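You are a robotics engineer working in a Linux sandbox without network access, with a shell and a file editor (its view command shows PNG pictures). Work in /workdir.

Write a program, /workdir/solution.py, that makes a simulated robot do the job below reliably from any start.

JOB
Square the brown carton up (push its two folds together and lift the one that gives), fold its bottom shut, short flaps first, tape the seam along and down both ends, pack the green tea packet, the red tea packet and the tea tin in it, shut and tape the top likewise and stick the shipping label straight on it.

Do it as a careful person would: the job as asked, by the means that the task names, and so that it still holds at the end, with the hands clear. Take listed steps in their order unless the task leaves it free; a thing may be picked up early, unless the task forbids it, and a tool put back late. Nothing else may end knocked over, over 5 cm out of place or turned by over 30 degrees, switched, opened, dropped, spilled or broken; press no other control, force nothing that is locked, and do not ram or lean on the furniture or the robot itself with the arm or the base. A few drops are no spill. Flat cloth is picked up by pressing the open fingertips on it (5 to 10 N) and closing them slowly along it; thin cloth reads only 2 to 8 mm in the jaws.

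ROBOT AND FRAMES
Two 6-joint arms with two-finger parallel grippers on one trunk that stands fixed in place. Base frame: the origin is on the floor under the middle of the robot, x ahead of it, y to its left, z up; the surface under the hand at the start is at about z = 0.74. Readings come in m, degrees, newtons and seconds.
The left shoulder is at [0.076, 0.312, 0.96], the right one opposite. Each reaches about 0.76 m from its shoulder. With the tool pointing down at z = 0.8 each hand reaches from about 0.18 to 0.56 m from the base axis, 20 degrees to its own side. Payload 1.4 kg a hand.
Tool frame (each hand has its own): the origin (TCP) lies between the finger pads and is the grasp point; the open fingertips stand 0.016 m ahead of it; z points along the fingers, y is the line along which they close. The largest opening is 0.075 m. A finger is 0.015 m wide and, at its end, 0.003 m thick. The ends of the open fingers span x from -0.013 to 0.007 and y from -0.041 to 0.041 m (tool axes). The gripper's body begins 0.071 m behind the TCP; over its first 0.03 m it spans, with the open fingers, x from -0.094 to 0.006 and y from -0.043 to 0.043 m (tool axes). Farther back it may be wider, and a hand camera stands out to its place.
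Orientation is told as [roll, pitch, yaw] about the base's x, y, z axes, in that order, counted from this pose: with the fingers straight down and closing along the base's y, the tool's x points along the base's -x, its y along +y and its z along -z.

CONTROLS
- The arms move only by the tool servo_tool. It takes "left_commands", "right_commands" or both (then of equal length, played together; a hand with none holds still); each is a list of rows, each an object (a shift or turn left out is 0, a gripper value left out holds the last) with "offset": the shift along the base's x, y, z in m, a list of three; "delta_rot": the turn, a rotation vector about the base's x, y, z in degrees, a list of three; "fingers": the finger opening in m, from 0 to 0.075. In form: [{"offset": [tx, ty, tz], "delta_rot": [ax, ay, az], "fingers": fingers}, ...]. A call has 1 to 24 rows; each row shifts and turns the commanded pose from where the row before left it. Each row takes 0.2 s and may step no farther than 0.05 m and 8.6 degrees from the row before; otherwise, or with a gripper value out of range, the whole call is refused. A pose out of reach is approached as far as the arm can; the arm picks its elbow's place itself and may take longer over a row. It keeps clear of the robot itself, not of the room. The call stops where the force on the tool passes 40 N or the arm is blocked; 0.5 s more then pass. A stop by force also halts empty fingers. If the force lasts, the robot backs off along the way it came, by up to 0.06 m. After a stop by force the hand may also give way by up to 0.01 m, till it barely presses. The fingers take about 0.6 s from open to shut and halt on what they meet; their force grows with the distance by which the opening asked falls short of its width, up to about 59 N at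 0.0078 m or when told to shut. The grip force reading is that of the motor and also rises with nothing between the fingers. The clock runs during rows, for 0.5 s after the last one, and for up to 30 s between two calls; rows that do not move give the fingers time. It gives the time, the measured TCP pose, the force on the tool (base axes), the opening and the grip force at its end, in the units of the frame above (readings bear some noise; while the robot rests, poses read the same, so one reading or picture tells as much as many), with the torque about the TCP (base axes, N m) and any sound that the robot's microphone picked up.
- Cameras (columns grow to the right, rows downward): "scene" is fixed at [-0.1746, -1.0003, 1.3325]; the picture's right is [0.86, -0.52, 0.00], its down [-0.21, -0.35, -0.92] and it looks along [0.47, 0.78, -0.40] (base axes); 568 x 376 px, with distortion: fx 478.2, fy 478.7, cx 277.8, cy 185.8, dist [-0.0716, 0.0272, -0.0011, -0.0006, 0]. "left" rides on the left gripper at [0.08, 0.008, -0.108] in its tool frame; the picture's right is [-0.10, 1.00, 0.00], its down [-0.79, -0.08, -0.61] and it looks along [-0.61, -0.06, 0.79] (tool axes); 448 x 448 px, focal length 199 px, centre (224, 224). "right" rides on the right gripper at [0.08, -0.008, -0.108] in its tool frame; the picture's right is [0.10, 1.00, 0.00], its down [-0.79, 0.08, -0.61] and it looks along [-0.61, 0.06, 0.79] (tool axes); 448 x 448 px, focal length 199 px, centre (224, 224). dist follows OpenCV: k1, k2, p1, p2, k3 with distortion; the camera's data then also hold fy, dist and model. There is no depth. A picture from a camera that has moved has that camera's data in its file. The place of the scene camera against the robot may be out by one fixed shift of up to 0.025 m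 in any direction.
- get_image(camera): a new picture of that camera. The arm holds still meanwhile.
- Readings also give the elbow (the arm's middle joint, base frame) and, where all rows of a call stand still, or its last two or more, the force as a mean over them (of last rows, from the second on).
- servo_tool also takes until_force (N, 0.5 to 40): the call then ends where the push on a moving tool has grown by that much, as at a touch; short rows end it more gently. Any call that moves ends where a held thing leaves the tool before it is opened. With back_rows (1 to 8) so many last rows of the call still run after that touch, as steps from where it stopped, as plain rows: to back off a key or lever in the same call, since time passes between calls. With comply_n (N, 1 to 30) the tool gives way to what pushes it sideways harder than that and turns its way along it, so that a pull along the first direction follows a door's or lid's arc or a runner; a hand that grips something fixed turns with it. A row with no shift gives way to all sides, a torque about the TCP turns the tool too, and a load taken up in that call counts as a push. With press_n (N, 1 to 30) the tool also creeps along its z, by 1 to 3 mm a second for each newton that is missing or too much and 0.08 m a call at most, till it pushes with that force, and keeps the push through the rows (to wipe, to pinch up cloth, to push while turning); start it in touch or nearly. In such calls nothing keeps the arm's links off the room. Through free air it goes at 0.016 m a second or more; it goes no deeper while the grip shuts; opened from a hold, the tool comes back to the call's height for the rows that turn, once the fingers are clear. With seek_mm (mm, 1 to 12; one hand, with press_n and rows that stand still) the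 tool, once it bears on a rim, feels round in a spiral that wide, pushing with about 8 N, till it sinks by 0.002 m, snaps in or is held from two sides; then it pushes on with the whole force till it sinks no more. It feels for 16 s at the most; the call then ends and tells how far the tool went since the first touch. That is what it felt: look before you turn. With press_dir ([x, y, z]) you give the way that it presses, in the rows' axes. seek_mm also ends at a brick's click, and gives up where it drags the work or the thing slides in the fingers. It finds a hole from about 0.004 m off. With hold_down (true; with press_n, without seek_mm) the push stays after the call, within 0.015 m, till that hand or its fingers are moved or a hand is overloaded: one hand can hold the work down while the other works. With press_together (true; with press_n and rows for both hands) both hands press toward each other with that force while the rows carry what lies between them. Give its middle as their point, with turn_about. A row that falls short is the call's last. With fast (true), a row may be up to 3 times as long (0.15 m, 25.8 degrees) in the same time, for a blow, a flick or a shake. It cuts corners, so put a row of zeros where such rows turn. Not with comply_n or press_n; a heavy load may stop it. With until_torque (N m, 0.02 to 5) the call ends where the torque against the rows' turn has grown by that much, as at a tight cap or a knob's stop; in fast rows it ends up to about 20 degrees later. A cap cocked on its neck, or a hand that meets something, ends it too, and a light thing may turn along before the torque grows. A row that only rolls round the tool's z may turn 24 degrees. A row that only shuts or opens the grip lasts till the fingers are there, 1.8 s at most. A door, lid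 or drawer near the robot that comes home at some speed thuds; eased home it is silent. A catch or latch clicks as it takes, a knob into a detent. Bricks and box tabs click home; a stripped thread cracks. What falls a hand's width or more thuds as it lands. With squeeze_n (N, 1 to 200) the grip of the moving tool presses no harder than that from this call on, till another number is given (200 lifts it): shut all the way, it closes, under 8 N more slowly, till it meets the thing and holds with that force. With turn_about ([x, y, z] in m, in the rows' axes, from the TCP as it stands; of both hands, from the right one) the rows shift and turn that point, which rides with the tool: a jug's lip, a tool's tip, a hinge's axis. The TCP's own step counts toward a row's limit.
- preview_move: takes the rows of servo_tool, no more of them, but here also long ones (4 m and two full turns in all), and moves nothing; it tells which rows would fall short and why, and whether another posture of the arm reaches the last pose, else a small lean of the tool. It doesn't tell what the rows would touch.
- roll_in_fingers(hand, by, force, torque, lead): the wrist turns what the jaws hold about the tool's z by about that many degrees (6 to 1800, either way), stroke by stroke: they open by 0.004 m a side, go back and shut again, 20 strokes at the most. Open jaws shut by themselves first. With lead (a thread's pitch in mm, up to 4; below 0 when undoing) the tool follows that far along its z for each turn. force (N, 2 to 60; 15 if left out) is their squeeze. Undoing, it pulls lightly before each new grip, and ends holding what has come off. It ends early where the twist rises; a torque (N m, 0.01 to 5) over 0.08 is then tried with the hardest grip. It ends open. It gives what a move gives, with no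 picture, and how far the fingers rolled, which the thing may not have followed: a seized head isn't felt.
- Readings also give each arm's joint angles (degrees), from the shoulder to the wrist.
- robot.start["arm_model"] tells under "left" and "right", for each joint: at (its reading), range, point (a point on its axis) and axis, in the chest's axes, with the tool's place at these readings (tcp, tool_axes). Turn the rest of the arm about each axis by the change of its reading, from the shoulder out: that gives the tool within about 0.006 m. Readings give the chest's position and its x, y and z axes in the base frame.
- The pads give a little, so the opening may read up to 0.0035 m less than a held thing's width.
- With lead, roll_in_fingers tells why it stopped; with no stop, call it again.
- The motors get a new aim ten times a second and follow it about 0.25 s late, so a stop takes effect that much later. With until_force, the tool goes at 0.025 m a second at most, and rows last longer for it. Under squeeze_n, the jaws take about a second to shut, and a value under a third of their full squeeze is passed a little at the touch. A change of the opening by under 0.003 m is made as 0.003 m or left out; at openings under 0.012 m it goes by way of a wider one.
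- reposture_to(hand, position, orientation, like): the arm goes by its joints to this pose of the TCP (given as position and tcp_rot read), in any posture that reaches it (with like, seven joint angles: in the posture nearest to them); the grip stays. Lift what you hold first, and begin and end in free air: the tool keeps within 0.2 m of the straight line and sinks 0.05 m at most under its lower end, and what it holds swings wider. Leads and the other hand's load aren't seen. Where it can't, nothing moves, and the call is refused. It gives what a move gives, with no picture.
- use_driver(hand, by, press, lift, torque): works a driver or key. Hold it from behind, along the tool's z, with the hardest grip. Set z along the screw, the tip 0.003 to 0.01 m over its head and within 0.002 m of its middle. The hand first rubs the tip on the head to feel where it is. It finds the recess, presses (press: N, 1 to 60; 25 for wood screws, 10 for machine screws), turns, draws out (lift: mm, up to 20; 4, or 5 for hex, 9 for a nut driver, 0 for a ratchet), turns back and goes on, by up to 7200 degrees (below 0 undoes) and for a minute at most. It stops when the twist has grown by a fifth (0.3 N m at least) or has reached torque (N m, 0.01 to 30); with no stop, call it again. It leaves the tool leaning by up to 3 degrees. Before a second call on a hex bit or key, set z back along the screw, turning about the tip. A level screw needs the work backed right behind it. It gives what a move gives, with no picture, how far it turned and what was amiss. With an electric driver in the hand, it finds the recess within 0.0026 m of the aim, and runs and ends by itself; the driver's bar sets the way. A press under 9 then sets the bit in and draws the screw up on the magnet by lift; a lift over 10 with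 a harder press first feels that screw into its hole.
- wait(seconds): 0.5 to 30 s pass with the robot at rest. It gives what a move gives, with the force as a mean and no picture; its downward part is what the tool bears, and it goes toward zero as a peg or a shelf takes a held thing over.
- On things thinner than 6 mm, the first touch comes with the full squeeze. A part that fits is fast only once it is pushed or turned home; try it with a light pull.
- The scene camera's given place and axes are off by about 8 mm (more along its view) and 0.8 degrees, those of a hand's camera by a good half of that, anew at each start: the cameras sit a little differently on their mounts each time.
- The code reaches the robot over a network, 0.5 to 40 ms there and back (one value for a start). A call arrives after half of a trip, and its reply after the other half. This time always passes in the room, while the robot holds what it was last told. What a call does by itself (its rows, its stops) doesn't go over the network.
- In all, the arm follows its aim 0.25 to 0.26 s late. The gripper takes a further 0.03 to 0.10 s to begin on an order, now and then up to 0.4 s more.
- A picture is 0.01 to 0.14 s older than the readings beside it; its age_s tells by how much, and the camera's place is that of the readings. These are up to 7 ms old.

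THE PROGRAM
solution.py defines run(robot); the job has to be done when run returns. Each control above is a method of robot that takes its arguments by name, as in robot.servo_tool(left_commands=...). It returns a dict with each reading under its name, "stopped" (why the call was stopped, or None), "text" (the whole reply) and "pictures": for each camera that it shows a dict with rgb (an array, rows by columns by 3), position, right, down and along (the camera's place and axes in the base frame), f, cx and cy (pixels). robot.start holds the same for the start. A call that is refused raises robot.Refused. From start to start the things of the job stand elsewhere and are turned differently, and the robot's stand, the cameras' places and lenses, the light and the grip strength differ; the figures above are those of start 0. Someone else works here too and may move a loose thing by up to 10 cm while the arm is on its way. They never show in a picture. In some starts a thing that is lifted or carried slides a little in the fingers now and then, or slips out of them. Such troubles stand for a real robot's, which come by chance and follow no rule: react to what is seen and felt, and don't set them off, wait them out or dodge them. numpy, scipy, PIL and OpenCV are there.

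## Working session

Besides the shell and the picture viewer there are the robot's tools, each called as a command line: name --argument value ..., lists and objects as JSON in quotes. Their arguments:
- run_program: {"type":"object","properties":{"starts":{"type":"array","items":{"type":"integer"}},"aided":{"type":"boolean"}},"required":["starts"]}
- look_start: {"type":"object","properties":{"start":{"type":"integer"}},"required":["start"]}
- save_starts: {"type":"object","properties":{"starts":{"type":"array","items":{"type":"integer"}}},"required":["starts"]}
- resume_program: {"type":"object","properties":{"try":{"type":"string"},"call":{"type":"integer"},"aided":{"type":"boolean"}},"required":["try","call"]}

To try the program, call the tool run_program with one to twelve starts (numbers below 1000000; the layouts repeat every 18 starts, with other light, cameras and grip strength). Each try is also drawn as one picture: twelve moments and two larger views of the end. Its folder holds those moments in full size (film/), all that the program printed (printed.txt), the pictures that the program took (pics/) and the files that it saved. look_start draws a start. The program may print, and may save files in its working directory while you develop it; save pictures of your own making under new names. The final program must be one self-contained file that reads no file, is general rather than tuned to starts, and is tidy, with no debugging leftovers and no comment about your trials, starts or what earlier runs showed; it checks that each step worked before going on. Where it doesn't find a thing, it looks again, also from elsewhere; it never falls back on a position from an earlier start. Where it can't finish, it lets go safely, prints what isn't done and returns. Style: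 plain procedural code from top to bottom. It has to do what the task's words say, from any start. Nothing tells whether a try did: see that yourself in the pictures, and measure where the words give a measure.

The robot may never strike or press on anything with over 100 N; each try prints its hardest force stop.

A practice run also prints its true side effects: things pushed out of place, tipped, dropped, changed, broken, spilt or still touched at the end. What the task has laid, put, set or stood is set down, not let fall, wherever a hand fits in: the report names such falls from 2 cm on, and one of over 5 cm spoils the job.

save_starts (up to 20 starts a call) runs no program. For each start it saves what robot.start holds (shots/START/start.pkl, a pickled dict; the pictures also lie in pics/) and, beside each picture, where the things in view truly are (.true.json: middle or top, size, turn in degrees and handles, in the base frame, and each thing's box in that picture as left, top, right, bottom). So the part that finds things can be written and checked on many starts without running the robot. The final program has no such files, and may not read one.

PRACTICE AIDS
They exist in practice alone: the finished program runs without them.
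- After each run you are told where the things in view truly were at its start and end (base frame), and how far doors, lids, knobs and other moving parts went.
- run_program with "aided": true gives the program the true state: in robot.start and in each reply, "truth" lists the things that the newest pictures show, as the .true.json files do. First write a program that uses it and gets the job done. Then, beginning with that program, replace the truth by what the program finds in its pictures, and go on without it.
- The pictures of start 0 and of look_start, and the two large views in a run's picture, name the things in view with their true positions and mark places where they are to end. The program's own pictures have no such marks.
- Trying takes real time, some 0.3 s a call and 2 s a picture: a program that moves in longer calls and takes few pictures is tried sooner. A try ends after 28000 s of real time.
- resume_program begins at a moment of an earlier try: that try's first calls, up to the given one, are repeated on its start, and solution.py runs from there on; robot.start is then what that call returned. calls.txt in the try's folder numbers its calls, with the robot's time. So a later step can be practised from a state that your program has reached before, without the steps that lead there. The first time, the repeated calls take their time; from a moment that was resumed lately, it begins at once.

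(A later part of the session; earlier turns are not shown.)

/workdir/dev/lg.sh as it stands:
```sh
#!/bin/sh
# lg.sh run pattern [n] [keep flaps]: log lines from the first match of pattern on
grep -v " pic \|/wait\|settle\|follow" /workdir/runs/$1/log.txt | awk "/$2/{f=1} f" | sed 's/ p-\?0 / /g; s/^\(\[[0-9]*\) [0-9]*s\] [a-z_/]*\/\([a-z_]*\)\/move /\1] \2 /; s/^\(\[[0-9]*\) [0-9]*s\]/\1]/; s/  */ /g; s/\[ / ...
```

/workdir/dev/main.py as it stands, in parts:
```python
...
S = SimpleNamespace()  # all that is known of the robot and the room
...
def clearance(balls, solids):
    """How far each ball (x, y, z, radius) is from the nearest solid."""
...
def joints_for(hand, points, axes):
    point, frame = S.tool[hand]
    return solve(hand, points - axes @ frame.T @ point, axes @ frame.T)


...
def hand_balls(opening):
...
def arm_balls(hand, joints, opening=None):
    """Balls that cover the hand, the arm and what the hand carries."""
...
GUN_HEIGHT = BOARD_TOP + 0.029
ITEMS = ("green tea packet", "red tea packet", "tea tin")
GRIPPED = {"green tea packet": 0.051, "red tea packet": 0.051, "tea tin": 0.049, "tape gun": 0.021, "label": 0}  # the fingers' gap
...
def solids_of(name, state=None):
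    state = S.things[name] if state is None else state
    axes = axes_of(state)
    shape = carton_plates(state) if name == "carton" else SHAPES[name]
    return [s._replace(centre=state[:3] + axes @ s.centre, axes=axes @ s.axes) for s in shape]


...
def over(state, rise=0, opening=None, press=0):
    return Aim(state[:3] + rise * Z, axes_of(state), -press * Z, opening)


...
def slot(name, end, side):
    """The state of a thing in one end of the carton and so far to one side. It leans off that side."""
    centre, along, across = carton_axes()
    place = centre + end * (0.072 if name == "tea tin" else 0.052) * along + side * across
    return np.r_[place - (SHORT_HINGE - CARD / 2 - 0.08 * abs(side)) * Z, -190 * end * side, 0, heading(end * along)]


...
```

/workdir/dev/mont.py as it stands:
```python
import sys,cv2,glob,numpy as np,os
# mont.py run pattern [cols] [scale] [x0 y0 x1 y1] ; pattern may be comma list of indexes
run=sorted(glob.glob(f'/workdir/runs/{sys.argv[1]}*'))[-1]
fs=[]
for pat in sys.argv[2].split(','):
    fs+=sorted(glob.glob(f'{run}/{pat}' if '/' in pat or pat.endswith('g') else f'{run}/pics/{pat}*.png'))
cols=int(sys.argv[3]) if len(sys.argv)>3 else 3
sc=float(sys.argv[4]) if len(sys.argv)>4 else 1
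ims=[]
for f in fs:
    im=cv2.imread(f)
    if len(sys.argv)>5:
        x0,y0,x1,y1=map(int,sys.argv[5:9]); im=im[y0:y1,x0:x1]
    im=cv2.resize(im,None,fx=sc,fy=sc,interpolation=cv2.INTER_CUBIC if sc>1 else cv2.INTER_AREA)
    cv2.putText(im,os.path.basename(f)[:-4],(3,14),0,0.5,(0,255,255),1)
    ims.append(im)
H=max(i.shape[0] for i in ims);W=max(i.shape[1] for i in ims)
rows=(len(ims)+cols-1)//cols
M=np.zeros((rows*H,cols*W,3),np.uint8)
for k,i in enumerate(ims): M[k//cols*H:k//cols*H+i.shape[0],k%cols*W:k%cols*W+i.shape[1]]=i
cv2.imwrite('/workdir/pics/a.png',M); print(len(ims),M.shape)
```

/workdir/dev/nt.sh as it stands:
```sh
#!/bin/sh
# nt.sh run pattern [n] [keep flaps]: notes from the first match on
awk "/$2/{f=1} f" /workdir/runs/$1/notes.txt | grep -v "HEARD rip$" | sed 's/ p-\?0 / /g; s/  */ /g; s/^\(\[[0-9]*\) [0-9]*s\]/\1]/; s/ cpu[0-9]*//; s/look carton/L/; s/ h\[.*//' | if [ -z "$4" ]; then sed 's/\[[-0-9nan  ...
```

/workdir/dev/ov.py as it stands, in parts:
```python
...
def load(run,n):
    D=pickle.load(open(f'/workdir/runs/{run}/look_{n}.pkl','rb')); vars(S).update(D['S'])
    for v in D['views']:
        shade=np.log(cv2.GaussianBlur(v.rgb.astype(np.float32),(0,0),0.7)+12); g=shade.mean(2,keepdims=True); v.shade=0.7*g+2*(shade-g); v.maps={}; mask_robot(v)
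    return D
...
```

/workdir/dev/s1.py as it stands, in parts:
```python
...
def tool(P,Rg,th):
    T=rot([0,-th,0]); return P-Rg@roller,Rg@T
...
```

```bash
cd /workdir; for s in 34 20 28 31; do echo == $s; sh dev/lg.sh 062_start$s '^.14[7-9]' 7; done; sh dev/lg.sh 062_start18 '^.16[4-9]' 7
```

```text
== 34
[147] <lambda>/turn_over/carry/move l e=[0 3 -2]/1 F=[0 0 3] r e=[-4 2 -3]/1 F=[-1 0 2] (431 -181 818) r90 y87.6 w93.1 
[151] <lambda>/turn_over/carry/move l e=[-1 -8 8]/2 F=[-1 10 4] r e=[0 -2 0]/1 F=[1 -7 0] (434 -185 819) r90 y88.3 w90.2 
[152] <lambda>/turn_over/carry/move l e=[0 -4 2]/1 F=[-4 6 -2] r e=[0 0 2]/1 F=[-4 -4 -2] (419 -99 891) r178 p1 y92.3 w87.0 
[153] <lambda>/turn_over/carry/move l e=[-1 -9 5]/2 F=[0 3 3] r e=[-2 4 3]/1 F=[-1 -4 2] (401 -97 866) r180 y106.1 w71.1 
[154] <lambda>/turn_over/carry/move l e=[1 -2 -2]/0 F=[3 -1 -1] r e=[-1 -3 0]/1 F=[-3 1 -1] (401 -98 866) r180 y106.1 w71.0 
[155] <lambda>/turn_over/carry/move l e=[0 -2 -3]/0 F=[4 -2 1] r e=[-1 -3 -1]/1 F=[3 -2 0] (401 -97 866) r180 y106.1 w71.0 
[159] ## look carton 0.6 slr 0.32 (416 -101 865) r180 y90.5 w88.9  TRUE (401 -97 866) r180 y106.1 w71.0  cpu1
== 20
[147] <lambda>/turn_over/carry/move l e=[-2 3 -4]/2 F=[0 0 2] r e=[-5 2 -2]/2 F=[0 -2 1] (428 -186 818) r90 y93.4 w93.0 
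[151] <lambda>/turn_over/carry/move l e=[-1 -7 6]/2 F=[-1 7 4] r e=[1 0 1]/1 F=[2 -8 -3] (431 -186 819) r90 y93.6 w90.5 
[152] <lambda>/turn_over/carry/move l e=[0 -14 10]/4 F=[-4 1 0] r e=[-1 9 5]/3 F=[-4 0 -1] (431 -81 816) r90 y95.1 w74.7 
[153] <lambda>/turn_over/carry/move l e=[-3 -12 2]/1 F=[0 0 2] r e=[-2 9 2]/1 F=[-1 -1 2] (431 -81 816) r90 y95.1 w74.7 
[154] <lambda>/turn_over/carry/move l e=[-1 -1 -6]/3 F=[3 -1 -1] r e=[2 -2 -5]/2 F=[-4 1 -1] (431 -81 816) r90 y95.1 w74.7 
[155] <lambda>/turn_over/carry/move l e=[-1 -1 -6]/2 F=[2 -2 1] r e=[2 -3 -4]/3 F=[3 -1 2] (431 -81 816) r90 y95.1 w74.7 
[159] ## look carton 0.6 slr 0.35 (434 -107 818) r90 y93.0 w92.4  TRUE (431 -81 816) r90 y95.1 w74.7  cpu1
== 28
[147] <lambda>/turn_over/carry/move l e=[-3 2 -4]/1 F=[-1 2 2] r e=[-3 0 0]/1 F=[-1 0 2] (433 -250 818) r90 y89.3 w93.1 
[151] <lambda>/turn_over/carry/move l e=[0 -7 8]/2 F=[-2 9 4] r e=[0 -1 1]/1 F=[2 -8 -2] (436 -254 819) r90 y90.2 w89.8 
[152] <lambda>/turn_over/carry/move l e=[-2 -3 4]/2 F=[-4 6 -2] r e=[3 1 1]/1 F=[-3 -2 -2] (398 -166 894) r211 p-1 y95.7 w84.9 
[153] <lambda>/turn_over/carry/move l e=[-1 -3 3]/1 F=[0 5 4] r e=[0 2 1]/1 F=[-1 -5 3] (423 -164 866) r180 y98.2 w82.0 
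[154] <lambda>/turn_over/carry/move l e=[5 2 -4]/1 F=[3 -2 -1] r e=[-1 -2 0]/1 F=[-1 1 0] (423 -164 866) r180 y98.2 w82.0 
[155] <lambda>/turn_over/carry/move l e=[3 1 -2]/1 F=[2 -2 1] r e=[-1 -2 -2]/1 F=[3 -2 1] (423 -164 866) r180 y98.2 w82.0 
[159] ## look carton 0.6 slr 0.33 (413 -172 865) r180 y96.7 w87.5  TRUE (423 -164 866) r180 y98.2 w82.0  cpu1
== 31
[147] <lambda>/turn_over/carry/move l e=[0 3 -2]/1 F=[-1 2 2] r e=[-1 1 0]/1 F=[-1 0 1] (387 -281 818) r90 y85.2 w92.9 
[151] <lambda>/turn_over/carry/move l e=[-2 -7 7]/2 F=[-2 10 3] r e=[3 0 2]/2 F=[-1 -7 -2] (390 -284 819) r90 y86.1 w90.7 
[152] <lambda>/turn_over/carry/move l e=[-3 -3 0]/1 F=[0 4 -3] r e=[1 3 2]/1 F=[-3 -4 -1] (385 -191 894) r161 p-1 y92.3 w88.6 
[153] <lambda>/turn_over/carry/move l e=[-3 -2 3]/1 F=[0 4 2] r e=[1 3 1]/0 F=[0 -3 1] (377 -191 867) r179 y93.6 w86.1 
[154] <lambda>/turn_over/carry/move l e=[2 -1 -1]/0 F=[3 -2 0] r e=[-3 1 0]/1 F=[-3 2 -1] (376 -192 866) r180 y93.1 w86.1 
[155] <lambda>/turn_over/carry/move l e=[-2 -2 -1]/1 F=[3 -1 1] r e=[-2 -1 -2]/2 F=[2 -2 1] (376 -192 866) r180 y93.1 w86.1 
[159] ## look carton 0.5 slr 0.53 (381 -193 865) r180 y92.4 w87.0  TRUE (376 -192 866) r180 y93.1 w86.1  cpu1
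[164] <lambda>/turn_over/carry/move l e=[-3 5 -6]/2 F=[-1 0 1] r e=[-7 3 0]/2 F=[0 0 2] (438 -179 818) r90 y91.9 w93.1 
[168] <lambda>/turn_over/carry/move l e=[-1 -5 3]/2 F=[-4 9 3] r e=[0 2 -1]/1 F=[1 -8 -3] (443 -181 819) r90 y93.0 w89.9 
[169] <lambda>/turn_over/carry/move l e=[2 -14 10]/4 F=[-5 2 0] r e=[-1 12 3]/3 F=[-4 0 -1] (449 -99 818) r90 y91.7 w81.0 
[170] <lambda>/turn_over/carry/move l e=[-4 -13 1]/1 F=[-1 0 2] r e=[-1 11 1]/1 F=[-1 -1 2] (449 -99 818) r90 y91.7 w81.0 
[171] <lambda>/turn_over/carry/move l e=[-2 -1 -8]/3 F=[4 -2 -1] r e=[1 -2 -5]/3 F=[-2 0 0] (449 -104 817) r90 y91.7 w77.1 
[172] <lambda>/turn_over/carry/move l e=[-2 0 -9]/3 F=[2 -1 2] r e=[3 1 -5]/2 F=[3 -1 1] (449 -104 817) r90 y91.7 w77.1 
[176] ## look carton inf slr 0.28 (440 -112 818) r90 y92.6 w89.6  TRUE (449 -104 817) r90 y91.7 w77.1  cpu1
```

```bash
cd /workdir; ls runs/062_start34/pics | grep png | tr '\n' ' ' | cut -c400-900; python dev/mont.py 062_start34 'film/08*,film/09*,film/10*,film/11*' 2
```

```text
_scene.png 112_left.png 113_right.png 118_scene.png 119_left.png 120_right.png 158_scene.png 159_right.png 162_scene.png 163_right.png 167_scene.png 168_left.png 169_right.png 181_scene.png 182_left.png 183_right.png 185_scene.png 186_left.png 187_right.png 192_scene.png 193_left.png 194_right.png 198_scene.png 199_left.png 200_right.png 220_scene.png 221_left.png 222_right.png 225_right.png 228_left.png 230_scene.png 231_left.png 232_right.png 235_right.png 238_left.png 240_scene.png 241_left.pn
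4 (800, 1280, 3)
```

View /workdir/pics/a.png

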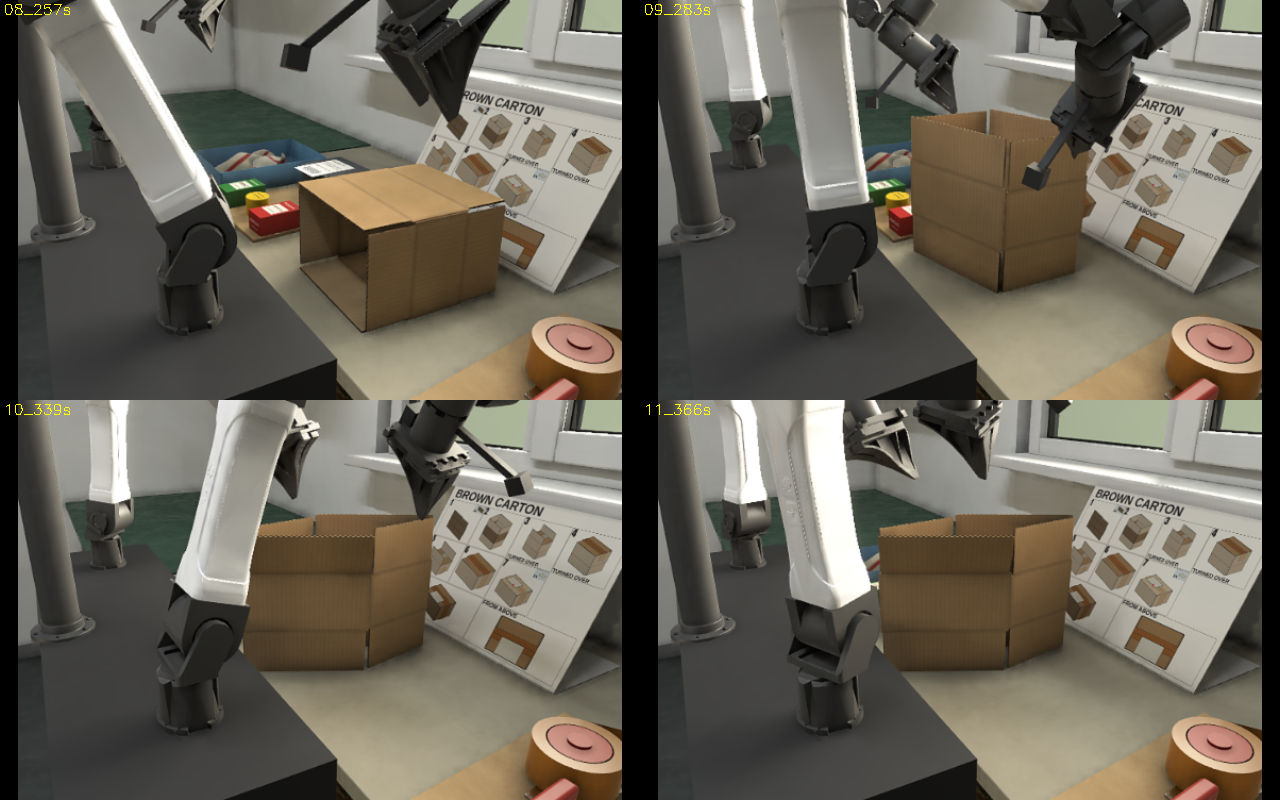

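```bash
cd /workdir; sh dev/nt.sh 062_start18 '^.188' 14 | cut -c1-130; echo; grep -v " pic \|/wait\|settle\|follow" runs/062_start31/log.txt | awk '/step 5/{f=1} f' | head -42 | sed 's/^\(\[[0-9]*\) [0-9]*s\] [a-z_/]* /\1] /; s/ p-\?0 / /; s/  */ /g; s/ g0 / /g; s/|.*//' | sed -n '4,40p' | cut -c1-140
```

```text
[188] L inf slrr 0.26 (439 -109 818) r90 y93.2 w88.2  TRUE (449 -104 817) r90 y91.7 w77.1 
[191] L inf slrrl 0.28 (442 -112 818) r90 y92.2 w87.9  TRUE (449 -104 817) r90 y91.7 w77.1 
[191] PRINT Could not turn its bottom up: the carton was not found.
[195] L 0.5 slr 0.30 (439 -115 818) r90 y92.2 w88.8  TRUE (449 -104 817) r90 y91.7 w77.1 
[201] L inf slr 0.27 (442 -105 818) r90 y92.3 w87.0  TRUE (449 -104 817) r90 y91.7 w77.1 
[204] L inf slrr 0.25 (441 -95 818) r90 y91.3 w85.5  TRUE (449 -104 817) r90 y91.7 w77.1 
[207] L inf slrrl 0.28 (442 -108 818) r90 y92.1 w86.8  TRUE (449 -104 817) r90 y91.7 w77.1 
[207] PRINT Could not turn its bottom up: the carton was not found.
[211] L inf slr 0.30 (441 -112 818) r90 y90.7 w87.2  TRUE (449 -104 817) r90 y91.7 w77.1 
[214] L 0.4 slrr 0.35 (441 -114 818) r90 y91.7 w87.5  TRUE (449 -104 817) r90 y91.7 w77.1 
[220] L inf slr 0.29 (439 -109 818) r90 y92.7 w85.1  TRUE (449 -104 817) r90 y91.7 w77.1 
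[223] L 0.5 slrr 0.31 (439 -111 818) r90 y92.8 w85.4  TRUE (449 -104 817) r90 y91.7 w77.1 
[229] L 0.5 slr 0.33 (441 -101 817) r90 y92.3 w81.2  TRUE (449 -104 817) r90 y91.7 w77.1 
[242] L 0.5 slr 0.57 (409 -95 865) r180 y93.5 w85.1  TRUE (416 -98 866) r180 y93.6 w85.7 

[203] l e=[-1 -1 1]/1 F=[0 0 2] r e=[-4 -2 -2]/1 F=[-1 0 3] g75 (377 -195 866) r180 y93.0 w87.4 [-1 -1 99 99
[204] l e=[3 1 0]/1 F=[-1 2 10] r e=[-3 -2 -4]/1 F=[2 1 3] g75 (377 -194 866) r180 y92.8 w87.4 [0 -1 100 101
[205] l e=[1 1 1]/1 F=[-3 3 9] r e=[-1 0 -4]/0 F=[1 0 2] g75 (379 -194 866) r180 y92.9 w87.5 [6 -1 101 101
[206] l e=[1 0 1]/1 F=[-3 4 10] r e=[ 1 1 -4]/0 F=[2 0 2] g75 (381 -194 866) r180 y92.9 w87.5 [14 -1 101 101
[207] l e=[-1 -1 3]/0 F=[-4 4 11] r e=[ 2 1 -4]/1 F=[3 0 3] g75 (382 -194 866) r180 y92.9 w87.8 [21 -1 101 101
[208] l e=[ 0 -1 5]/0 F=[-2 3 9] r e=[ 2 0 -4]/1 F=[4 2 2] g75 (381 -194 866) r180 y93.0 w87.9 [31 -1 101 101
[209] l e=[ 0 -1 5]/0 F=[-1 2 9] r e=[ 0 0 -3]/0 F=[-3 -1 2] g75 (379 -195 866) r180 y92.9 w87.9 [41 -1 100 101
[210] l e=[ 0 -1 7]/0 F=[0 2 7] r e=[-1 0 -3]/0 F=[0 0 1] g75 (378 -195 866) r180 y93.0 w87.9 [50 -1 100 101
[211] l e=[ 1 -1 6]/0 F=[0 0 6] r e=[-2 0 -4]/0 F=[1 0 1] g75 (377 -195 866) r180 y93.1 w87.7 [60 -1 101 101
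[212] l e=[0 0 7]/0 F=[ 2 -3 6] r e=[-1 -1 -4]/0 F=[2 2 2] g75 (377 -195 866) r180 y93.6 w87.4 [68 -1 101 101
[213] l e=[ 0 -1 6]/0 F=[ 2 -2 6] r e=[-1 0 -4]/0 F=[-1 0 2] g75 (377 -194 866) r180 y93.4 w87.4 [78 -2 101 101
[214] l e=[0 2 2]/1 F=[ 1 -1 6] r e=[-1 1 -4]/1 F=[0 1 2] g75 (376 -192 866) r180 y94.4 w87.4 [91 -2 101 101
[215] l e=[2 3 0]/1 F=[ 6 -4 1] r e=[ 2 2 -2]/1 F=[-1 1 4] g75 (365 -184 866) r180 y94.2 w87.4 [90 -8 98 101
[216] l e=[2 3 0]/1 F=[2 0 4] r e=[7 1 0]/2 F=[-3 -1 -2] g75 (365 -184 866) r180 y94.2 w87.4 [90 -1 92 94
[217] l e=[1 2 0]/1 F=[0 4 4] r e=[-1 -3 -4]/1 F=[-1 1 1] (365 -184 866) r180 y94.1 w87.4 [90 -1 90 90
[218] l e=[1 1 0]/0 F=[0 3 7] r e=[-1 1 1]/0 F=[0 0 2] (364 -185 866) r180 y94.3 w87.4 [90 -1 90 90
[219] l e=[0 0 0]/0 F=[0 4 6] r e=[ 1 -1 -2]/0 F=[ 0 0 11] (364 -186 866) r180 y94.3 w87.6 [90 -3 90 90
[220] l e=[0 0 0]/0 F=[0 4 7] r e=[ 3 -1 -1]/1 F=[3 0 9] (364 -186 866) r180 y94.3 w87.6 [90 4 90 90
[221] l e=[-1 0 0]/0 F=[-1 4 8] r e=[ 2 -2 1]/1 F=[1 2 8] (363 -186 866) r180 y94.1 w87.7 [90 12 90 90
[222] l e=[-1 -1 0]/0 F=[0 5 5] r e=[ 3 -1 3]/1 F=[4 0 8] (362 -186 866) r180 y94.1 w87.9 [90 20 90 90
[223] l e=[-1 -1 0]/0 F=[-1 5 5] r e=[1 0 4]/1 F=[ 2 -1 10] (362 -186 866) r180 y94.1 w88.1 [90 30 90 90
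[224] l e=[ 0 -1 0]/0 F=[0 2 6] r e=[1 0 6]/0 F=[ 0 -1 8] (363 -186 866) r180 y94.1 w88.1 [90 39 90 90
[225] l e=[1 0 0]/0 F=[3 2 4] r e=[-1 0 4]/1 F=[-2 -3 8] (364 -186 866) r180 y94.1 w88.1 [90 50 90 90
[226] l e=[0 0 0]/0 F=[ 4 -3 4] r e=[-3 1 1]/2 F=[ 0 -1 6] (364 -185 866) r180 y94.3 w88.1 [90 63 90 90
[227] l e=[0 0 0]/0 F=[1 1 5] r e=[-2 2 1]/0 F=[0 0 6] (364 -185 866) r180 y94.3 w88.1 [90 71 90 90
[228] l e=[1 0 0]/0 F=[3 1 3] r e=[ 3 3 11]/3 F=[-4 -3 14] (365 -185 866) r180 y94.6 w88.1 [90 72 90 90
[229] l e=[1 0 0]/0 F=[ 6 -2 2] r e=[ 4 3 19]/4 F=[-6 0 19] (366 -185 866) r180 y94.7 w88.0 [90 72 90 90
[230] l e=[0 0 0]/0 F=[3 0 4] r e=[ 5 1 23]/3 F=[-1 2 10] (365 -185 866) r180 y94.7 w88.0 [90 72 90 90
[231] l e=[ 53 21 -83]/0 F=[ 1 -1 4] r e=[ 37 -36 93]/39 F=[-2 -1 -2] g75 (362 -187 866) r180 y94.0 w87.7 [90 39 90 90
[232] l e=[ 66 8 -82]/3 F=[ 2 -2 0] r e=[-10 -3 -31]/1 F=[-1 -2 16] g75 (397 -183 864) r181 y98.4 w87.4 [90 39 90 90
[233] l e=[-2 -1 -1]/1 F=[ 0 0 -4] r e=[-6 -2 6]/1 F=[0 0 0] g75 (400 -182 872) r187 y98.2 w87.4 [66 39 89 88
[234] l e=[ 0 -2 1]/1 F=[ 2 -2 0] r e=[-2 -2 6]/1 F=[ 0 -1 -1] g75 (371 -187 866) r180 y97.8 w87.5 [53 39 89 88
[238 404s] ## look carton 0.5 slr 0.51 (376 -187 865) r180 y97.5 w87.6 [53 39 80 80
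[238 404s] ## PRINT Could not fold the long bottom flaps: a flap stands up again.
[242 406s] ## look carton 0.5 slr 0.50 (376 -187 865) r180 y97.6 w87.7 [52 39 80 80
[246 409s] ## look carton 0.5 slr 0.50 (376 -187 865) r180 y97.6 w87.6 [52 39 80 80
[252 417s] ## look carton 0.5 slr 0.52 (376 -187 865) r180 y97.8 w87.6 [52 39 80 80
```

```bash
cd /workdir; cat > dev/lf.sh <<'E'
#!/bin/sh
# lf.sh run first last: compact log between call numbers, with flaps
grep -v " pic \|/wait\|settle\|follow\|HEARD rip$" /workdir/runs/$1/log.txt | awk -v a=$2 -v b=$3 '{n=substr($1,2)+0; if(n>=a&&n<=b)print}' | sed 's/^\(\[[0-9]*\) [0-9]*s\] [<>a-z_/]* /\1] /; s/^\(\[[0-9]*\) [0-9]*s\]/\1]/; s/ p-\?0 / /g; s/  */ /g; s/\[ /[/g; s/ g0 / /g; s/nan/?/g; s/ cpu[0-9]*//; s/## look carton/L/; s/ e=/ /g; s/ F=/ /g; s/ h\[.*//' | if [ "$4" = b ]; then sed 's/|[-0-9? ]*\]/]/g'; elif [ "$4" = t ]; then sed 's/\[[-0-9? ]*|/[/g'; else sed 's/\[[-0-9? ]*|[-0-9? ]*\]//g'; fi | cut -c1-${5:-150}
E
sh dev/lf.sh 062_start31 253 275 b | awk 'NR%2==0'; echo; sh dev/nt.sh 062_start22 'step 2' 12
```

```text
[257] l [-3 -5 4]/2 [-4 8 2] r [1 1 2]/1 [3 -6 -1] (374 -189 867) r180 y99.1 w87.7 [53 39 89 88]
[259] l [-1 -4 1]/1 [-1 4 2] r [1 0 1]/0 [-1 -2 0] (380 -193 866) r180 y91.4 w88.2 [53 39 88 88]
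[261] l [6 -5 6]/2 [0 0 -2] r [6 -4 1]/2 [-1 2 -1] (379 -193 866) r180 y91.4 w88.2 [53 39 88 88]
[271] L 0.7 slr 0.50 (384 -193 865) r180 y91.2 w88.5 [52 39 80 80] TRUE (380 -193 866) r180 y91.4 w88.2 [53 39 88 88]
[275] l [0 -1 2]/1 [0 -1 2] r [0 0 0]/1 [-2 1 0] (379 -193 866) r180 y91.4 w88.3 [53 39 88 88]

[132] === step 2 square the carton up
[138] L 0.4 slr 0.40 (463 -374 775) r90 y87.3 w25.3  TRUE (458 -374 776) r90 y86.4 w25.4 
[152] PRINT Could not square the carton up: the left hand cannot reach.
[159] L 0.4 slr 0.49 (455 -349 783) r90 y89.0 w32.2  TRUE (453 -348 784) r90 y88.8 w32.1 
[159] adapt 41.2
[165] L 0.4 slr 0.57 (456 -349 784) r90 y89.1 w32.4  TRUE (453 -348 783) r90 y88.8 w32.1 
[181] STOP stopped in row 2 (left hand): the force on the tool passed its limit at 40 N (the readings are from after the 
[181] PRINT Could not square the carton up: the arm was stopped: stopped in row 2 (left hand): the force on the tool passed its limit at 40 N (the readings are 
[183] SHORT right hand : row 5 (row 5: joint 4 at its end (1 is at the shoulder); short by 0.012 m and 2.0 degrees)
[188] L 0.4 slr 0.30 (478 -396 786) r90 y105.3 w34.8  TRUE (471 -396 787) r90 y103.8 w35.1 
[194] L 0.4 slr 0.47 (478 -397 786) r90 y104.3 w34.9  TRUE (471 -396 787) r90 y103.9 w35.1 
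[207] PRINT Could not square the carton up: the left hand cannot reach.
```

```bash
cd /workdir; sh dev/nt.sh 062_start21 'step 1' 40 | awk '/step 3/{exit} {print}' | cut -c1-125; sh dev/nt.sh 062_start32 'step 6' 30 | grep -v "grip\| L " | cut -c1-125 | head -14
```

```text
[44] === step 1 push the carton's folds together
[47] L 0.6 sr 0.55 (404 -270 746) r90 y98.5 w2.0  TRUE (408 -275 746) r90 y97.9 w2.0 
[54] L 0.5 slr 0.49 (404 -271 746) r90 y98.6 w1.9  TRUE (408 -275 746) r90 y97.9 w2.0 
[65] L 0.5 slr 0.45 (419 -287 746) r90 y91.7 w2.1  TRUE (423 -292 746) r90 y90.7 w2.0 
[71] L 0.5 slr 0.51 (419 -288 746) r90 y91.4 w2.0  TRUE (423 -292 746) r90 y90.7 w2.0 
[97] L 0.5 slr 0.52 (422 -260 775) r90 y92.3 w25.0  TRUE (426 -265 776) r90 y91.6 w25.3 
[98] === step 2 square the carton up
[104] L 0.5 slr 0.46 (423 -259 775) r90 y92.7 w25.0  TRUE (426 -265 776) r90 y91.6 w25.3 
[137] L 0.6 sr 0.54 (426 -277 818) r90 y89.8 w96.8  TRUE (431 -277 818) r90 y89.1 w93.1 
[137] PRINT Could not square the carton up: the carton is not square.
[141] L 0.6 sr 0.53 (426 -276 818) r90 y89.7 w96.9  TRUE (431 -277 818) r90 y89.1 w93.1 
[141] PRINT Could not square the carton up: the carton is not square.
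[145] L 0.6 sr 0.53 (426 -277 818) r90 y89.7 w96.8  TRUE (431 -277 818) r90 y89.1 w93.1 
[238] === step 6 tape the bottom
[264] look tape gun 1.5 sl 0.70 (677 -601 778) r0 y-1.7 TRUE (532 -547 777) y-4.0 t0
[269] look tape gun 1.1 slr 0.65 (677 -603 777) r0 y-2.1 TRUE (532 -547 777) y-4.0 t0
[286] look tape gun 0.8 slr 0.61 (683 -534 777) r0 y28.7 TRUE (528 -559 777) y27.0 t0
[292] look tape gun 0.7 slr 0.61 (682 -534 778) r0 y28.7 TRUE (528 -559 777) y27.0 t0
[339] SHORT right hand : row 4 (row 4: the arm would meet the other arm; short by 0.004 m and 0.0 degrees)
[340] SHORT right hand : row 1 (row 1: the arm would meet the other arm; short by 0.009 m and 4.0 degrees)
[341] SHORT right hand : row 1 (row 1: the arm would meet the other arm; short by 0.024 m and 5.0 degrees)
[342] SHORT right hand : row 1 (row 1: the arm would meet the other arm; short by 0.03 m and 3.0 degrees)
[343] SHORT right hand : row 1 (row 1: the arm would meet the other arm; short by 0.006 m and 0.0 degrees)
[344] SHORT right hand : row 1 (row 1: the arm would meet the other arm; short by 0.007 m and 0.0 degrees)
[345] SHORT right hand : row 1 (row 1: the arm would meet the other arm; short by 0.006 m and 0.0 degrees)
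[346] SHORT right hand : row 1 (row 1: the arm would meet the other arm; short by 0.006 m and 0.0 degrees)
[347] SHORT right hand : row 1 (row 1: the arm would meet the other arm; short by 0.006 m and 0.0 degrees)
```

```bash
cd /workdir; sh dev/lf.sh 062_start31 284 296 b ; echo; sh dev/lf.sh 062_start22 139 153 ; sh dev/lf.sh 062_start22 176 182 n 130
```

```text
[284] l [-1 0 -2]/0 [2 -3 4] r [-1 1 0]/0 [0 0 2] (365 -184 868) r180 p1 y96.0 w89.1 [90 39 90 90]
[285] l [-2 0 -2]/1 [2 -1 7] r [-5 -2 -13]/3 [-2 0 5] (366 -183 866) r180 y96.7 w88.9 [90 51 90 90]
[286] l [-1 0 -2]/0 [1 2 7] r [-2 -3 -15]/2 [0 -1 2] (366 -183 866) r180 y96.8 w88.9 [90 60 90 90]
[287] l [-1 0 -2]/0 [0 2 6] r [2 -3 -11]/1 [2 0 4] (366 -183 866) r180 y96.8 w88.9 [90 65 90 90]
[288] l [0 0 -2]/0 [-2 4 6] r [7 -2 -1]/3 [3 -1 5] (366 -183 866) r180 y96.8 w88.9 [90 66 90 90]
[289] l [0 0 -2]/0 [-3 4 8] r [9 -2 9]/5 [5 0 8] (366 -184 866) r180 y96.5 w88.9 [90 66 90 90]
[290] l [-1 -1 -2]/0 [-4 7 6] r [10 -2 18]/5 [5 2 12] (366 -184 866) r180 y96.6 w88.9 [90 66 90 90]
[291] l [0 0 -2]/0 [-4 4 6] r [11 -2 28]/6 [3 1 14] (366 -184 866) r180 y96.5 w88.9 [90 66 90 90]
[292] l [4 7 -41]/3 [1 -1 -1] r [-5 2 4]/1 [1 0 -2] (378 -195 866) r180 y97.1 w87.4 [80 39 89 89]
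[293] l [2 2 -2]/1 [1 1 -3] r [-4 2 5]/1 [0 0 -1] (376 -194 866) r180 y98.2 w87.6 [53 39 89 88]
[294] l [2 2 -2]/1 [2 -2 0] r [1 -1 7]/1 [1 2 -3] (376 -194 866) r180 y98.2 w87.6 [53 39 89 88]

[139] l [0 1 0]/1 [1 -1 1] r [1 2 2]/0 [-1 1 1] g70 (458 -374 776) r90 y86.4 w25.4 
[143] l [-4 6 1]/2 [-2 2 18] r [-3 1 0]/0 [-1 0 2] g70 (458 -374 775) r90 y86.3 w24.8 
[144] l [-5 -2 3]/2 [-2 4 8] r [1 -3 0]/1 [2 -9 2] g70 (462 -366 773) r90 y87.0 w22.8 
[145] l [-7 -5 4]/2 [-5 14 5] r [3 0 -1]/1 [2 -16 5] g71 (463 -365 777) r90 y87.4 w26.1 
[146] l [-7 -5 4]/2 [0 7 8] r [2 -1 2]/1 [2 -14 10] g71 (464 -353 795) r90 y87.5 w42.7 
[147] l [-7 -3 4]/2 [-4 10 7] r [0 -3 3]/0 [2 -12 12] g72 (464 -338 808) r90 y87.3 w58.2 
[148] l [-6 -3 3]/2 [3 -1 9] r [0 4 5]/2 [3 -8 11] g72 (465 -320 816) r90 p-1 y87.2 w74.2 
[149] l [-6 -2 3]/2 [-5 10 7] r [0 4 4]/2 [0 -6 10] g72 (466 -306 819) r90 p-1 y87.2 w85.1 
[150] l [0 -10 10]/2 [6 -6 -2] r [-5 0 1]/2 [-4 0 0] g70 (464 -312 818) r90 y85.1 w86.4 
[151] l [0 -11 10]/2 [-5 14 5] r [-3 -2 0]/1 [-1 -4 4] g70 (465 -313 818) r90 y84.9 w85.7 
[152] l [0 -3 -9]/2 [-2 10 8] r [1 0 0]/1 [-2 -2 0] g70 (468 -332 818) r90 y86.5 w82.7 
[152] ## PRINT Could not square the carton up: the left hand cannot reach.
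[153] l [2 2 2]/3 [5 -6 3] r [-6 -10 -1]/2 [-5 2 -1] g70 (465 -337 818) r90 y85.3 w78.0 
[176] l [8 -3 5]/2 [1 5 -4] r [2 -5 0]/2 [-3 -5 5] g73 (458 -302 819) r90 p1 y88.9 w79.0 
[177] l [5 -4 4]/2 [2 7 -3] r [1 -4 0]/1 [3 -8 8] g73 (458 -301 819) r90 p1 y88.7 w79.2 
[178] l [-2 -1 3]/1 [-4 14 3] r [-1 -1 -1]/1 [-3 -4 5] g73 (455 -324 818) r90 y89.7 w79.9 
[179] l [1 -2 3]/0 [-2 15 6] r [0 -3 -1]/1 [-3 -3 4] g72 (456 -352 818) r90 y88.7 w79.5 
[180] l [-9 -4 -4]/2 [-6 10 -1] r [-5 6 0]/2 [-4 0 2] g71 (449 -361 819) r90 y90.3 w88.0 
[181] ## STOP stopped in row 2 (left hand): the force on the tool passed its limit at 40 N (the readings are from after the 
[181] l [-10 7 -7]/5 [-4 6 1] r [-4 4 -1]/1 [3 -4 4] g70 (449 -371 818) r90 y89.8 w85.9 
[181] ## PRINT Could not square the carton up: the arm was stopped: stopped in row 2 (left hand): the force on the tool passed its
[182] l [0 14 -1]/1 [4 -6 0] r [0 -16 0]/1 [-7 3 -1] g70 (448 -373 818) r90 p1 y90.7 w72.0 
```

```bash
cd /workdir; sh dev/lf.sh 062_start32 333 342 n 165; sh dev/nt.sh 062_start21 'step 6' 60 | grep -v "grip\| L \|look" | cut -c1-125 | awk 'NR<5 || /PRINT|taped|step|HEARD/' | head -14
```

```text
[333] l [-2 1 1]/1 [0 0 2] (442 -154 866) r180 y121.9 w87.5  (459 -183 1080) y-50.0 t92
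[335] l [-2 1 0]/1 [0 5 18] (440 -156 866) r180 y122.0 w87.5  (458 -183 1080) y-50.0 t92
[336] r [-4 11 -4]/2 [1 0 2] g22 (439 -156 866) r180 y121.9 w87.5  (427 -132 1080) y-52.0 t92
[337] r [1 4 -4]/1 [0 -1 4] g22 (439 -156 866) r180 y121.9 w87.5  (401 -89 1076) y-55.0 t92
[338] r [0 1 -5]/1 [0 -3 2] g22 (439 -156 866) r180 y121.9 w87.5  (371 -44 1066) y-56.0 t91
[339] ## SHORT right hand : row 4 (row 4: the arm would meet the other arm; short by 0.004 m and 0.0 degrees)
[339] r [1 2 -4]/1 [0 -4 0] g22 (439 -156 866) r180 y121.9 w87.5  (355 -14 1061) y-56.0 t91
[340] ## SHORT right hand : row 1 (row 1: the arm would meet the other arm; short by 0.009 m and 4.0 degrees)
[340] r [7 -7 -4]/4 [0 -5 1] g22 (439 -156 866) r180 y121.9 w87.5  (354 -13 1061) y-56.0 t91
[341] ## SHORT right hand : row 1 (row 1: the arm would meet the other arm; short by 0.024 m and 5.0 degrees)
[341] r [12 -17 0]/6 [0 -3 0] g22 (439 -156 866) r180 y121.9 w87.5  (354 -13 1061) y-56.0 t91
[342] ## SHORT right hand : row 1 (row 1: the arm would meet the other arm; short by 0.03 m and 3.0 degrees)
[342] r [15 -21 15]/6 [-1 -4 1] g22 (439 -156 866) r180 y121.9 w87.5  (354 -13 1061) y-56.0 t91
[245] === step 6 tape the bottom
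[344] SHORT right hand : row 4 (row 4: the arm would meet the other arm; short by 0.011 m and 1.0 degrees)
[345] SHORT right hand : row 1 (row 1: the arm would meet the other arm; short by 0.012 m and 5.0 degrees)
[346] SHORT right hand : row 1 (row 1: the arm would meet the other arm; short by 0.031 m and 6.0 degrees)
[354] PRINT Could not tape the bottom: the roller does not find the carton's far end.
[360] HEARD snap
[402] PRINT Could not tape the bottom: the roller does not find the carton's far end.
[408] HEARD snap
[455] HEARD snap
[480] taped 0.93
[480] taped 0.61
[480] taped 0.10
[480] PRINT Could not tape the bottom: a stretch of the seam or an end is bare.
```

```bash
cd /workdir; for s in 28 25; do sh dev/nt.sh 062_start$s 'step 8' 50 | grep -v " L " | sed 's/ tea packet//; s/ r0 / /' | cut -c1-135 | head -17; echo; done; sh dev/nt.sh 062_start32 'step 8' 50 | grep -v " L " | sed 's/ tea packet//; s/ r0 / /' | cut -c1-135 | sed -n '5,7p'
```

```text
[441] === step 8 pack the green
[448] look green 1.1 sr 0.66 (326 189 748) y-4.5 TRUE (332 192 768) y-93.0 t0
[453] look green 0.7 slr 0.78 (329 189 746) y-4.4 TRUE (332 192 768) y-93.0 t0
[468] look tea board 0.9 slr 0.81 (420 99 739) y-4.8 TRUE ?
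[468] grip green [ 6. 1. 35.] (327 -65 824) r1 p4 y-24.9 TRUE (337 -62 850) y-114.0 t1
[482] look green 0.6 sr 0.68 (322 -65 739) y-25.6 TRUE (334 -62 760) y-114.0 t0
[497] grip green [27. 1. 17.] (411 -208 952) r345 p5 y96.7 TRUE (420 -202 975) y10.0 t15
[515] look green 1.2 sr 0.46 (416 -212 750) y102.9 TRUE (432 -194 767) y12.0 t0
[516] === step 9 pack the red
[522] look red 0.9 sr 0.57 (313 29 748) y-5.8 TRUE (323 30 768) y-93.0 t0
[522] adapt 9.9
[527] look red 0.6 sr 0.57 (316 27 745) y-5.1 TRUE (323 30 768) y-93.0 t0
[537] PRINT Could not pack the red: there is no room for the red tea packet.
[537] PRINT Could not pack the red: there is no room for the red tea packet.
[537] PRINT Could not pack the red: there is no room for the red tea packet.
[537] FAILED
[538] end (416 -247 792) r-0 y98.4 w87.6 

[441] === step 8 pack the green
[448] look green 7.9 sr 0.36 (286 223 745) y-6.8 TRUE (290 197 768) y-90.0 t0
[448] adapt 13.3
[453] look green 0.6 slr 0.66 (292 195 747) y-0.6 TRUE (290 197 768) y-90.0 t0
[458] look green 0.5 slr 0.72 (291 195 748) y-0.4 TRUE (290 197 768) y-90.0 t0
[473] look tea board 0.8 slr 0.45 (405 113 740) y-0.4 TRUE ?
[473] grip green [ 2. 1. 32.] (328 -54 828) r1 y-24.4 TRUE (329 -51 849) y-114.0 t1
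[478] look tea board 1.2 slr 0.39 (412 117 740) y-2.3 TRUE ?
[478] grip green [ 2. 1. 33.] (326 -54 826) r-1 y-25.1 TRUE (326 -52 847) y-115.0 t1
[492] look green 0.8 sr 0.49 (329 -58 737) y-29.6 TRUE (329 -53 760) y-115.0 t0
[506] grip green [22. -4. 18.] (344 -300 955) r6 p3 y-80.2 TRUE (344 -296 978) y-171.0 t6
[525] look green 1.0 sr 0.62 (336 -302 748) y-111.9 TRUE (342 -301 767) y158.0 t0
[526] === step 9 pack the red
[553] look red 0.8 slr 0.68 (291 32 747) y-1.1 TRUE (290 35 768) y-90.0 t0
[558] look red 0.5 slr 0.69 (290 33 747) y-0.2 TRUE (290 35 768) y-90.0 t0
[573] look tea board 1.0 slr 0.39 (431 113 740) y-0.4 TRUE ?
[573] grip red [ 2. 1. 34.] (327 -55 827) r-0 p1 y-25.4 TRUE (328 -52 848) y-115.0 t1

[553] grip green [ 7. -0. 35.] (419 -54 826) r1 p5 y-24.8 TRUE (419 -56 851) y-116.0 t1
[566] look green 0.5 sr 0.66 (414 -52 740) y-25.1 TRUE (413 -54 760) y-116.0 t0
[581] grip green [22. 2. 21.] (454 -181 953) r345 p4 y95.7 TRUE (446 -186 975) y7.0 t15
```

```bash
cd /workdir; sh dev/lf.sh 062_start25 511 521 n 150 | sed 's/ r-\?0 y\([0-9.]*\) w[0-9.]*/ \1/'; sh dev/nt.sh 062_start25 '^.587' 50 | grep -v " L " | sed 's/ tea packet//; s/ r0 / /' | cut -c1-135 | head -14
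```

```text
[511] r [-1 0 0]/0 [0 0 0] g52 (370 -252 792) 95.4  (349 -303 939) y-176.0 t4
[512] r [-1 1 0]/0 [0 0 1] g52 (370 -252 792) 95.4  (350 -302 920) y-177.0 t3
[513] r [1 1 -1]/0 [-1 0 0] g52 (370 -252 792) 95.4  (353 -302 900) y-177.0 t4
[514] r [-1 0 -2]/0 [-3 0 -2] g52 (370 -252 792) 95.4  (352 -303 879) y-177.0 t6
[515] r [-1 1 0]/0 [0 0 2] g52 (370 -252 792) 95.4  (352 -303 863) y-177.0 t5
[516] r [0 1 -1]/0 [0 0 1] g52 (370 -252 792) 95.4  (353 -303 843) y-177.0 t5
[517] r [0 0 -1]/0 [0 0 0] g52 (370 -252 792) 95.4  (353 -303 825) y-177.0 t5
[518] r [0 -1 -1]/1 [0 1 1] g52 (371 -253 792) 95.1  (353 -304 807) y-177.0 t6
[519] r [19 2 0]/4 [1 0 4] g52 (374 -253 796) r3 y95.1 w87.6  (372 -302 791) y-177.0 t3
[520] r [40 7 2]/8 [1 -2 10] g52 (378 -252 801) r7 y95.1 w87.6  (397 -297 781) y-177.0 t6
[521] r [40 7 1]/9 [3 -2 10] g60 (377 -252 801) r7 y95.1 w87.6 
```

```bash
cd /workdir; ls runs/062_start25/pics | grep right.png | tail -22 | tr '\n' ' '; grep -n "pic right" runs/062_start25/log.txt | tail -22 | tr '\n' ' ' | sed 's/ pic right//g'
```

```text
523_right.png 537_right.png 556_right.png 560_right.png 567_right.png 580_right.png 584_right.png 589_right.png 604_right.png 609_right.png 622_right.png 637_right.png 641_right.png 661_right.png 665_right.png 671_right.png 684_right.png 687_right.png 693_right.png 708_right.png 728_right.png 748_right.png 560:[492] 575:[506] 596:[525] 602:[529] 610:[536] 624:[549] 629:[553] 635:[558] 651:[573] 659:[578] 674:[591] 690:[606] 696:[610] 718:[630] 724:[634] 731:[640] 745:[653] 749:[656] 756:[662] 773:[677] 797:[697] 822:[717] 
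```

```bash
cd /workdir; sh dev/nt.sh 062_start25 'step 10' 60 | grep -v " L " | sed 's/ tea packet//; s/ r0 / /' | cut -c1-125 | tail -n +4 | head -14; grep -v " pic \|/wait\|follow" runs/062_start25/log.txt | grep creep | awk '{n=substr($1,2)+0; if(n>606)print}' | sed 's/^\(\[[0-9]*\) [0-9]*s\] [<>a-z_/]* /\1] /; s/ p-\?0 / /g; s/  */ /g; s/\[[-0-9na ]*|[-0-9na ]*\]//g; s/ h\[.*//' | awk '{split($0,a,"/"); if (a[2]+0>1) print}' | head -14 | cut -c1-130
```

```text
[672] adapt 9.6
[677] grip tea tin [ 4. 2. 31.] (324 -171 953) r-3 p12 y98.8 TRUE (322 -169 979) y-48.0 t4
[690] PRINT Could not pack the tea tin: something is in the right hand's way.
[691] adapt 16.7
[697] grip tea tin [ 2. 2. 36.] (423 -307 954) r17 p2 y-79.3 TRUE (409 -294 980) y130.0 t21
[711] STOP stopped in row 2 (right hand): the force on the tool passed its limit at 43 N (the readings are from after the
[711] PRINT Could not pack the tea tin: the arm was stopped: stopped in row 2 (right hand): the force on the tool passed its 
[712] adapt 50.7
[717] grip tea tin [-3. -1. 40.] (419 -315 955) r18 p-2 y-80.2 TRUE (407 -295 981) y129.0 t24
[732] PRINT Could not pack the tea tin: something is in the right hand's way.
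[733] FAILED
[734] end (377 -205 792) r-0 y102.3 w87.5 
[620] r e=[ 0 -8 0]/2 F=[-2 1 10] g52 (381 -251 795) r0 p-2 y97.2 w87.6  (399 -212 872) y11.0 t6
[625] r e=[10 1 3]/2 F=[-2 1 8] g51 (385 -253 792) r0 y95.5 w87.6  (407 -204 791) y9.0 t22
[689] r e=[-1 6 7]/2 F=[ 0 -1 9] g49 (371 -231 792) r-0 y100.7 w87.6  (330 -167 818) y-48.0 t13
[690] r e=[-5 12 20]/5 F=[ 2 -4 28] g49 (370 -231 792) r-0 y100.8 w87.6  (329 -162 815) y-49.0 t16
[705] r e=[-4 16 -3]/5 F=[-4 0 19] g49 (369 -243 793) r0 y100.7 w87.6  (404 -282 885) y132.0 t11
[706] r e=[ -7 32 -12]/10 F=[-8 4 32] g49 (369 -243 792) r0 y100.7 w87.6  (405 -265 865) y133.0 t9
[707] r e=[ -1 -18 -7]/5 F=[-1 1 1] g49 (371 -243 792) r-0 y100.9 w87.6  (407 -312 841) y133.0 t20
[708] r e=[-1 -8 -7]/2 F=[0 0 2] g49 (371 -243 792) r-0 y100.9 w87.6  (408 -306 824) y132.0 t18
[710] r e=[ 4 -6 6]/3 F=[-7 2 24] g49 (371 -242 793) r0 y101.0 w87.6  (415 -303 807) y133.0 t19
[711] r e=[ 9 -8 30]/4 F=[-5 1 15] g49 (372 -242 794) r1 y101.0 w87.6  (416 -304 808) y134.0 t19
[732] r e=[ 6 -4 19]/3 F=[-12 3 30] g49 (384 -239 796) r3 y102.4 w87.5  (430 -297 804) y132.0 t19
```

```bash
cd /workdir; python dev/mont.py 062_start25 '556,637,728' 3 1 0 0 448 330; ls runs/062_start25/film
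```

```text
3 (330, 1344, 3)
00_0s.png
01_103s.png
02_256s.png
03_457s.png
04_607s.png
05_674s.png
06_744s.png
07_796s.png
08_826s.png
09_909s.png
10_958s.png
11_1025s.png
```

View /workdir/pics/a.png

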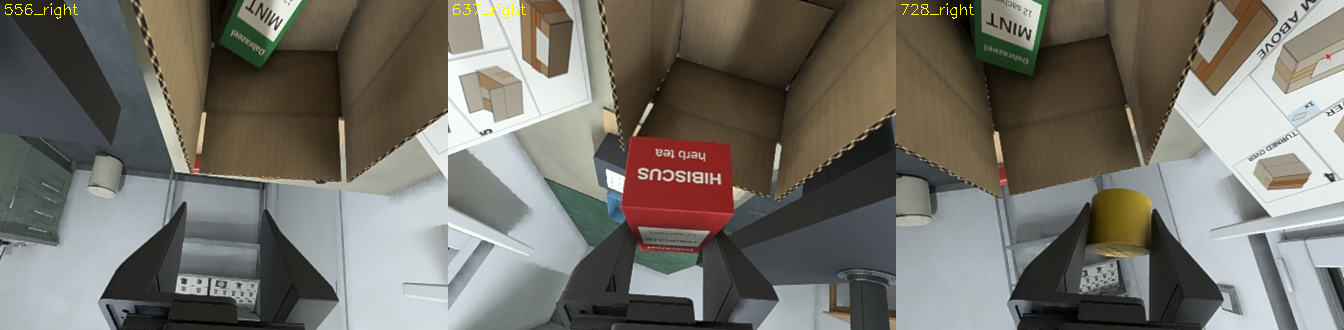

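```bash
cd /workdir; grep "^\[5\(1[89]\|2[0-2]\) " runs/062_start25/log.txt | cut -c1-175; sed -n '519,522p' runs/062_start25/calls.txt | cut -c1-300; cat > /tmp/p.py <<'E'
import sys; sys.path.insert(0,'/workdir/dev')
from ov import *
import pickle
D=pickle.load(open('/workdir/runs/062_start25/look_506.pkl','rb'))
vars(S).update(D['S']); np.set_printoptions(precision=3,suppress=True,linewidth=200)
print(S.things['carton'], S.tool['right'])
for rise in (0.06,0.04,0.02,0):
    a=over(slot('green tea packet',-1,-0.025),rise); j,sp=joints_for('right',a.point,a.axes)
    b=arm_balls('right',j); c=clearance(b,solids_of('carton')); n=len(hand_balls(0))
    print(rise,j.round(),sp.round(),(c[:n]*1000).round().astype(int),(c[-11:]*1000).round().astype(int))
print(b[:n][[10,11,12,13,14,15,16,17,18,21]])
E
python /tmp/p.py
```

```text
[518 756s] <lambda>/pack/creep/move r e=[ 0 -1 -1]/1 F=[0 1 1] g52 (371 -253 792) r-0 p-0 y95.1 w87.6 [90 90 90 90|-0 1 nan -2] (353 -304 807) y-177.0 t6
[519 757s] <lambda>/pack/creep/move r e=[19  2  0]/4 F=[1 0 4] g52 (374 -253 796) r3 p-0 y95.1 w87.6 [90 90 90 90|-0 1 nan -2] (372 -302 791) y-177.0 t3
[520 758s] <lambda>/pack/creep/move r e=[40  7  2]/8 F=[ 1 -2 10] g52 (378 -252 801) r7 p-0 y95.1 w87.6 [90 90 90 90|-0 1 nan -2] (397 -297 781) y-177.0 t6
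[521 760s] <lambda>/pack/let_go/grip r e=[40  7  1]/9 F=[ 3 -2 10] g60 (377 -252 801) r7 p-0 y95.1 w87.6 [90 90 90 90|-0 1 nan -2]
[522 763s] <lambda>/pack/move r e=[-29  -9  -4]/7 F=[ 1 -1  0] g60 (356 -255 792) r-0 p0 y94.3 w87.6 [90 90 nan 90|1 -1 1 -2]
519 757.3 s servo_tool
520 758.3 s servo_tool
521 759.8 s servo_tool
522 763.4 s servo_tool
[  0.367  -0.244   0.792 360.      0.     96.184  86.853  90.     90.     90.     90.      0.      0.      0.      0.   ] (array([0.023, 0.   , 0.019]), array([[-0.839,  0.   , -0.545],
       [ 0.   ,  1.   ,  0.   ],
       [ 0.545,  0.   , -0.839]]))
0.06 [  9.  17. 120.  49.  58.  94.] 24.0 [18 30 14 30 10 30  7 44  8 28 29 24 20 36 14 46 41 63 87 48 46 12] [172 195 232 278 240 202 169 144 130  98  65]
0.04 [  9.  20. 122.  44.  58.  94.] 24.0 [18 30 14 30 10 30  7 44  8 28 15 11 15 33 14 46 32 49 71 48 46 12] [170 190 225 270 230 190 156 128 113  81  51]
0.02 [  9.  23. 123.  40.  58.  94.] 24.0 [18 30 14 30 10 30  7 44  8 28 10  7 15 33 14 46 28 38 57 48 46 12] [166 183 217 261 220 178 142 112  95  66  38]
0 [  9.  26. 125.  36.  58.  94.] 24.0 [18 15 14 24 10 30  7 44  8 28 10  7 15 33 14 46 28 31 44 48 46 12] [162 176 208 250 208 166 127  96  79  51  29]
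[[ 0.337 -0.325  0.893  0.02 ]
 [ 0.386 -0.32   0.888  0.02 ]
 [ 0.333 -0.3    0.876  0.02 ]
 [ 0.382 -0.294  0.872  0.02 ]
 [ 0.329 -0.274  0.859  0.02 ]
 [ 0.378 -0.268  0.855  0.02 ]
 [ 0.358 -0.279  0.901  0.035]
 [ 0.358 -0.26   0.93   0.035]
 [ 0.359 -0.24   0.96   0.035]
 [ 0.34  -0.174  0.826  0.019]]
```

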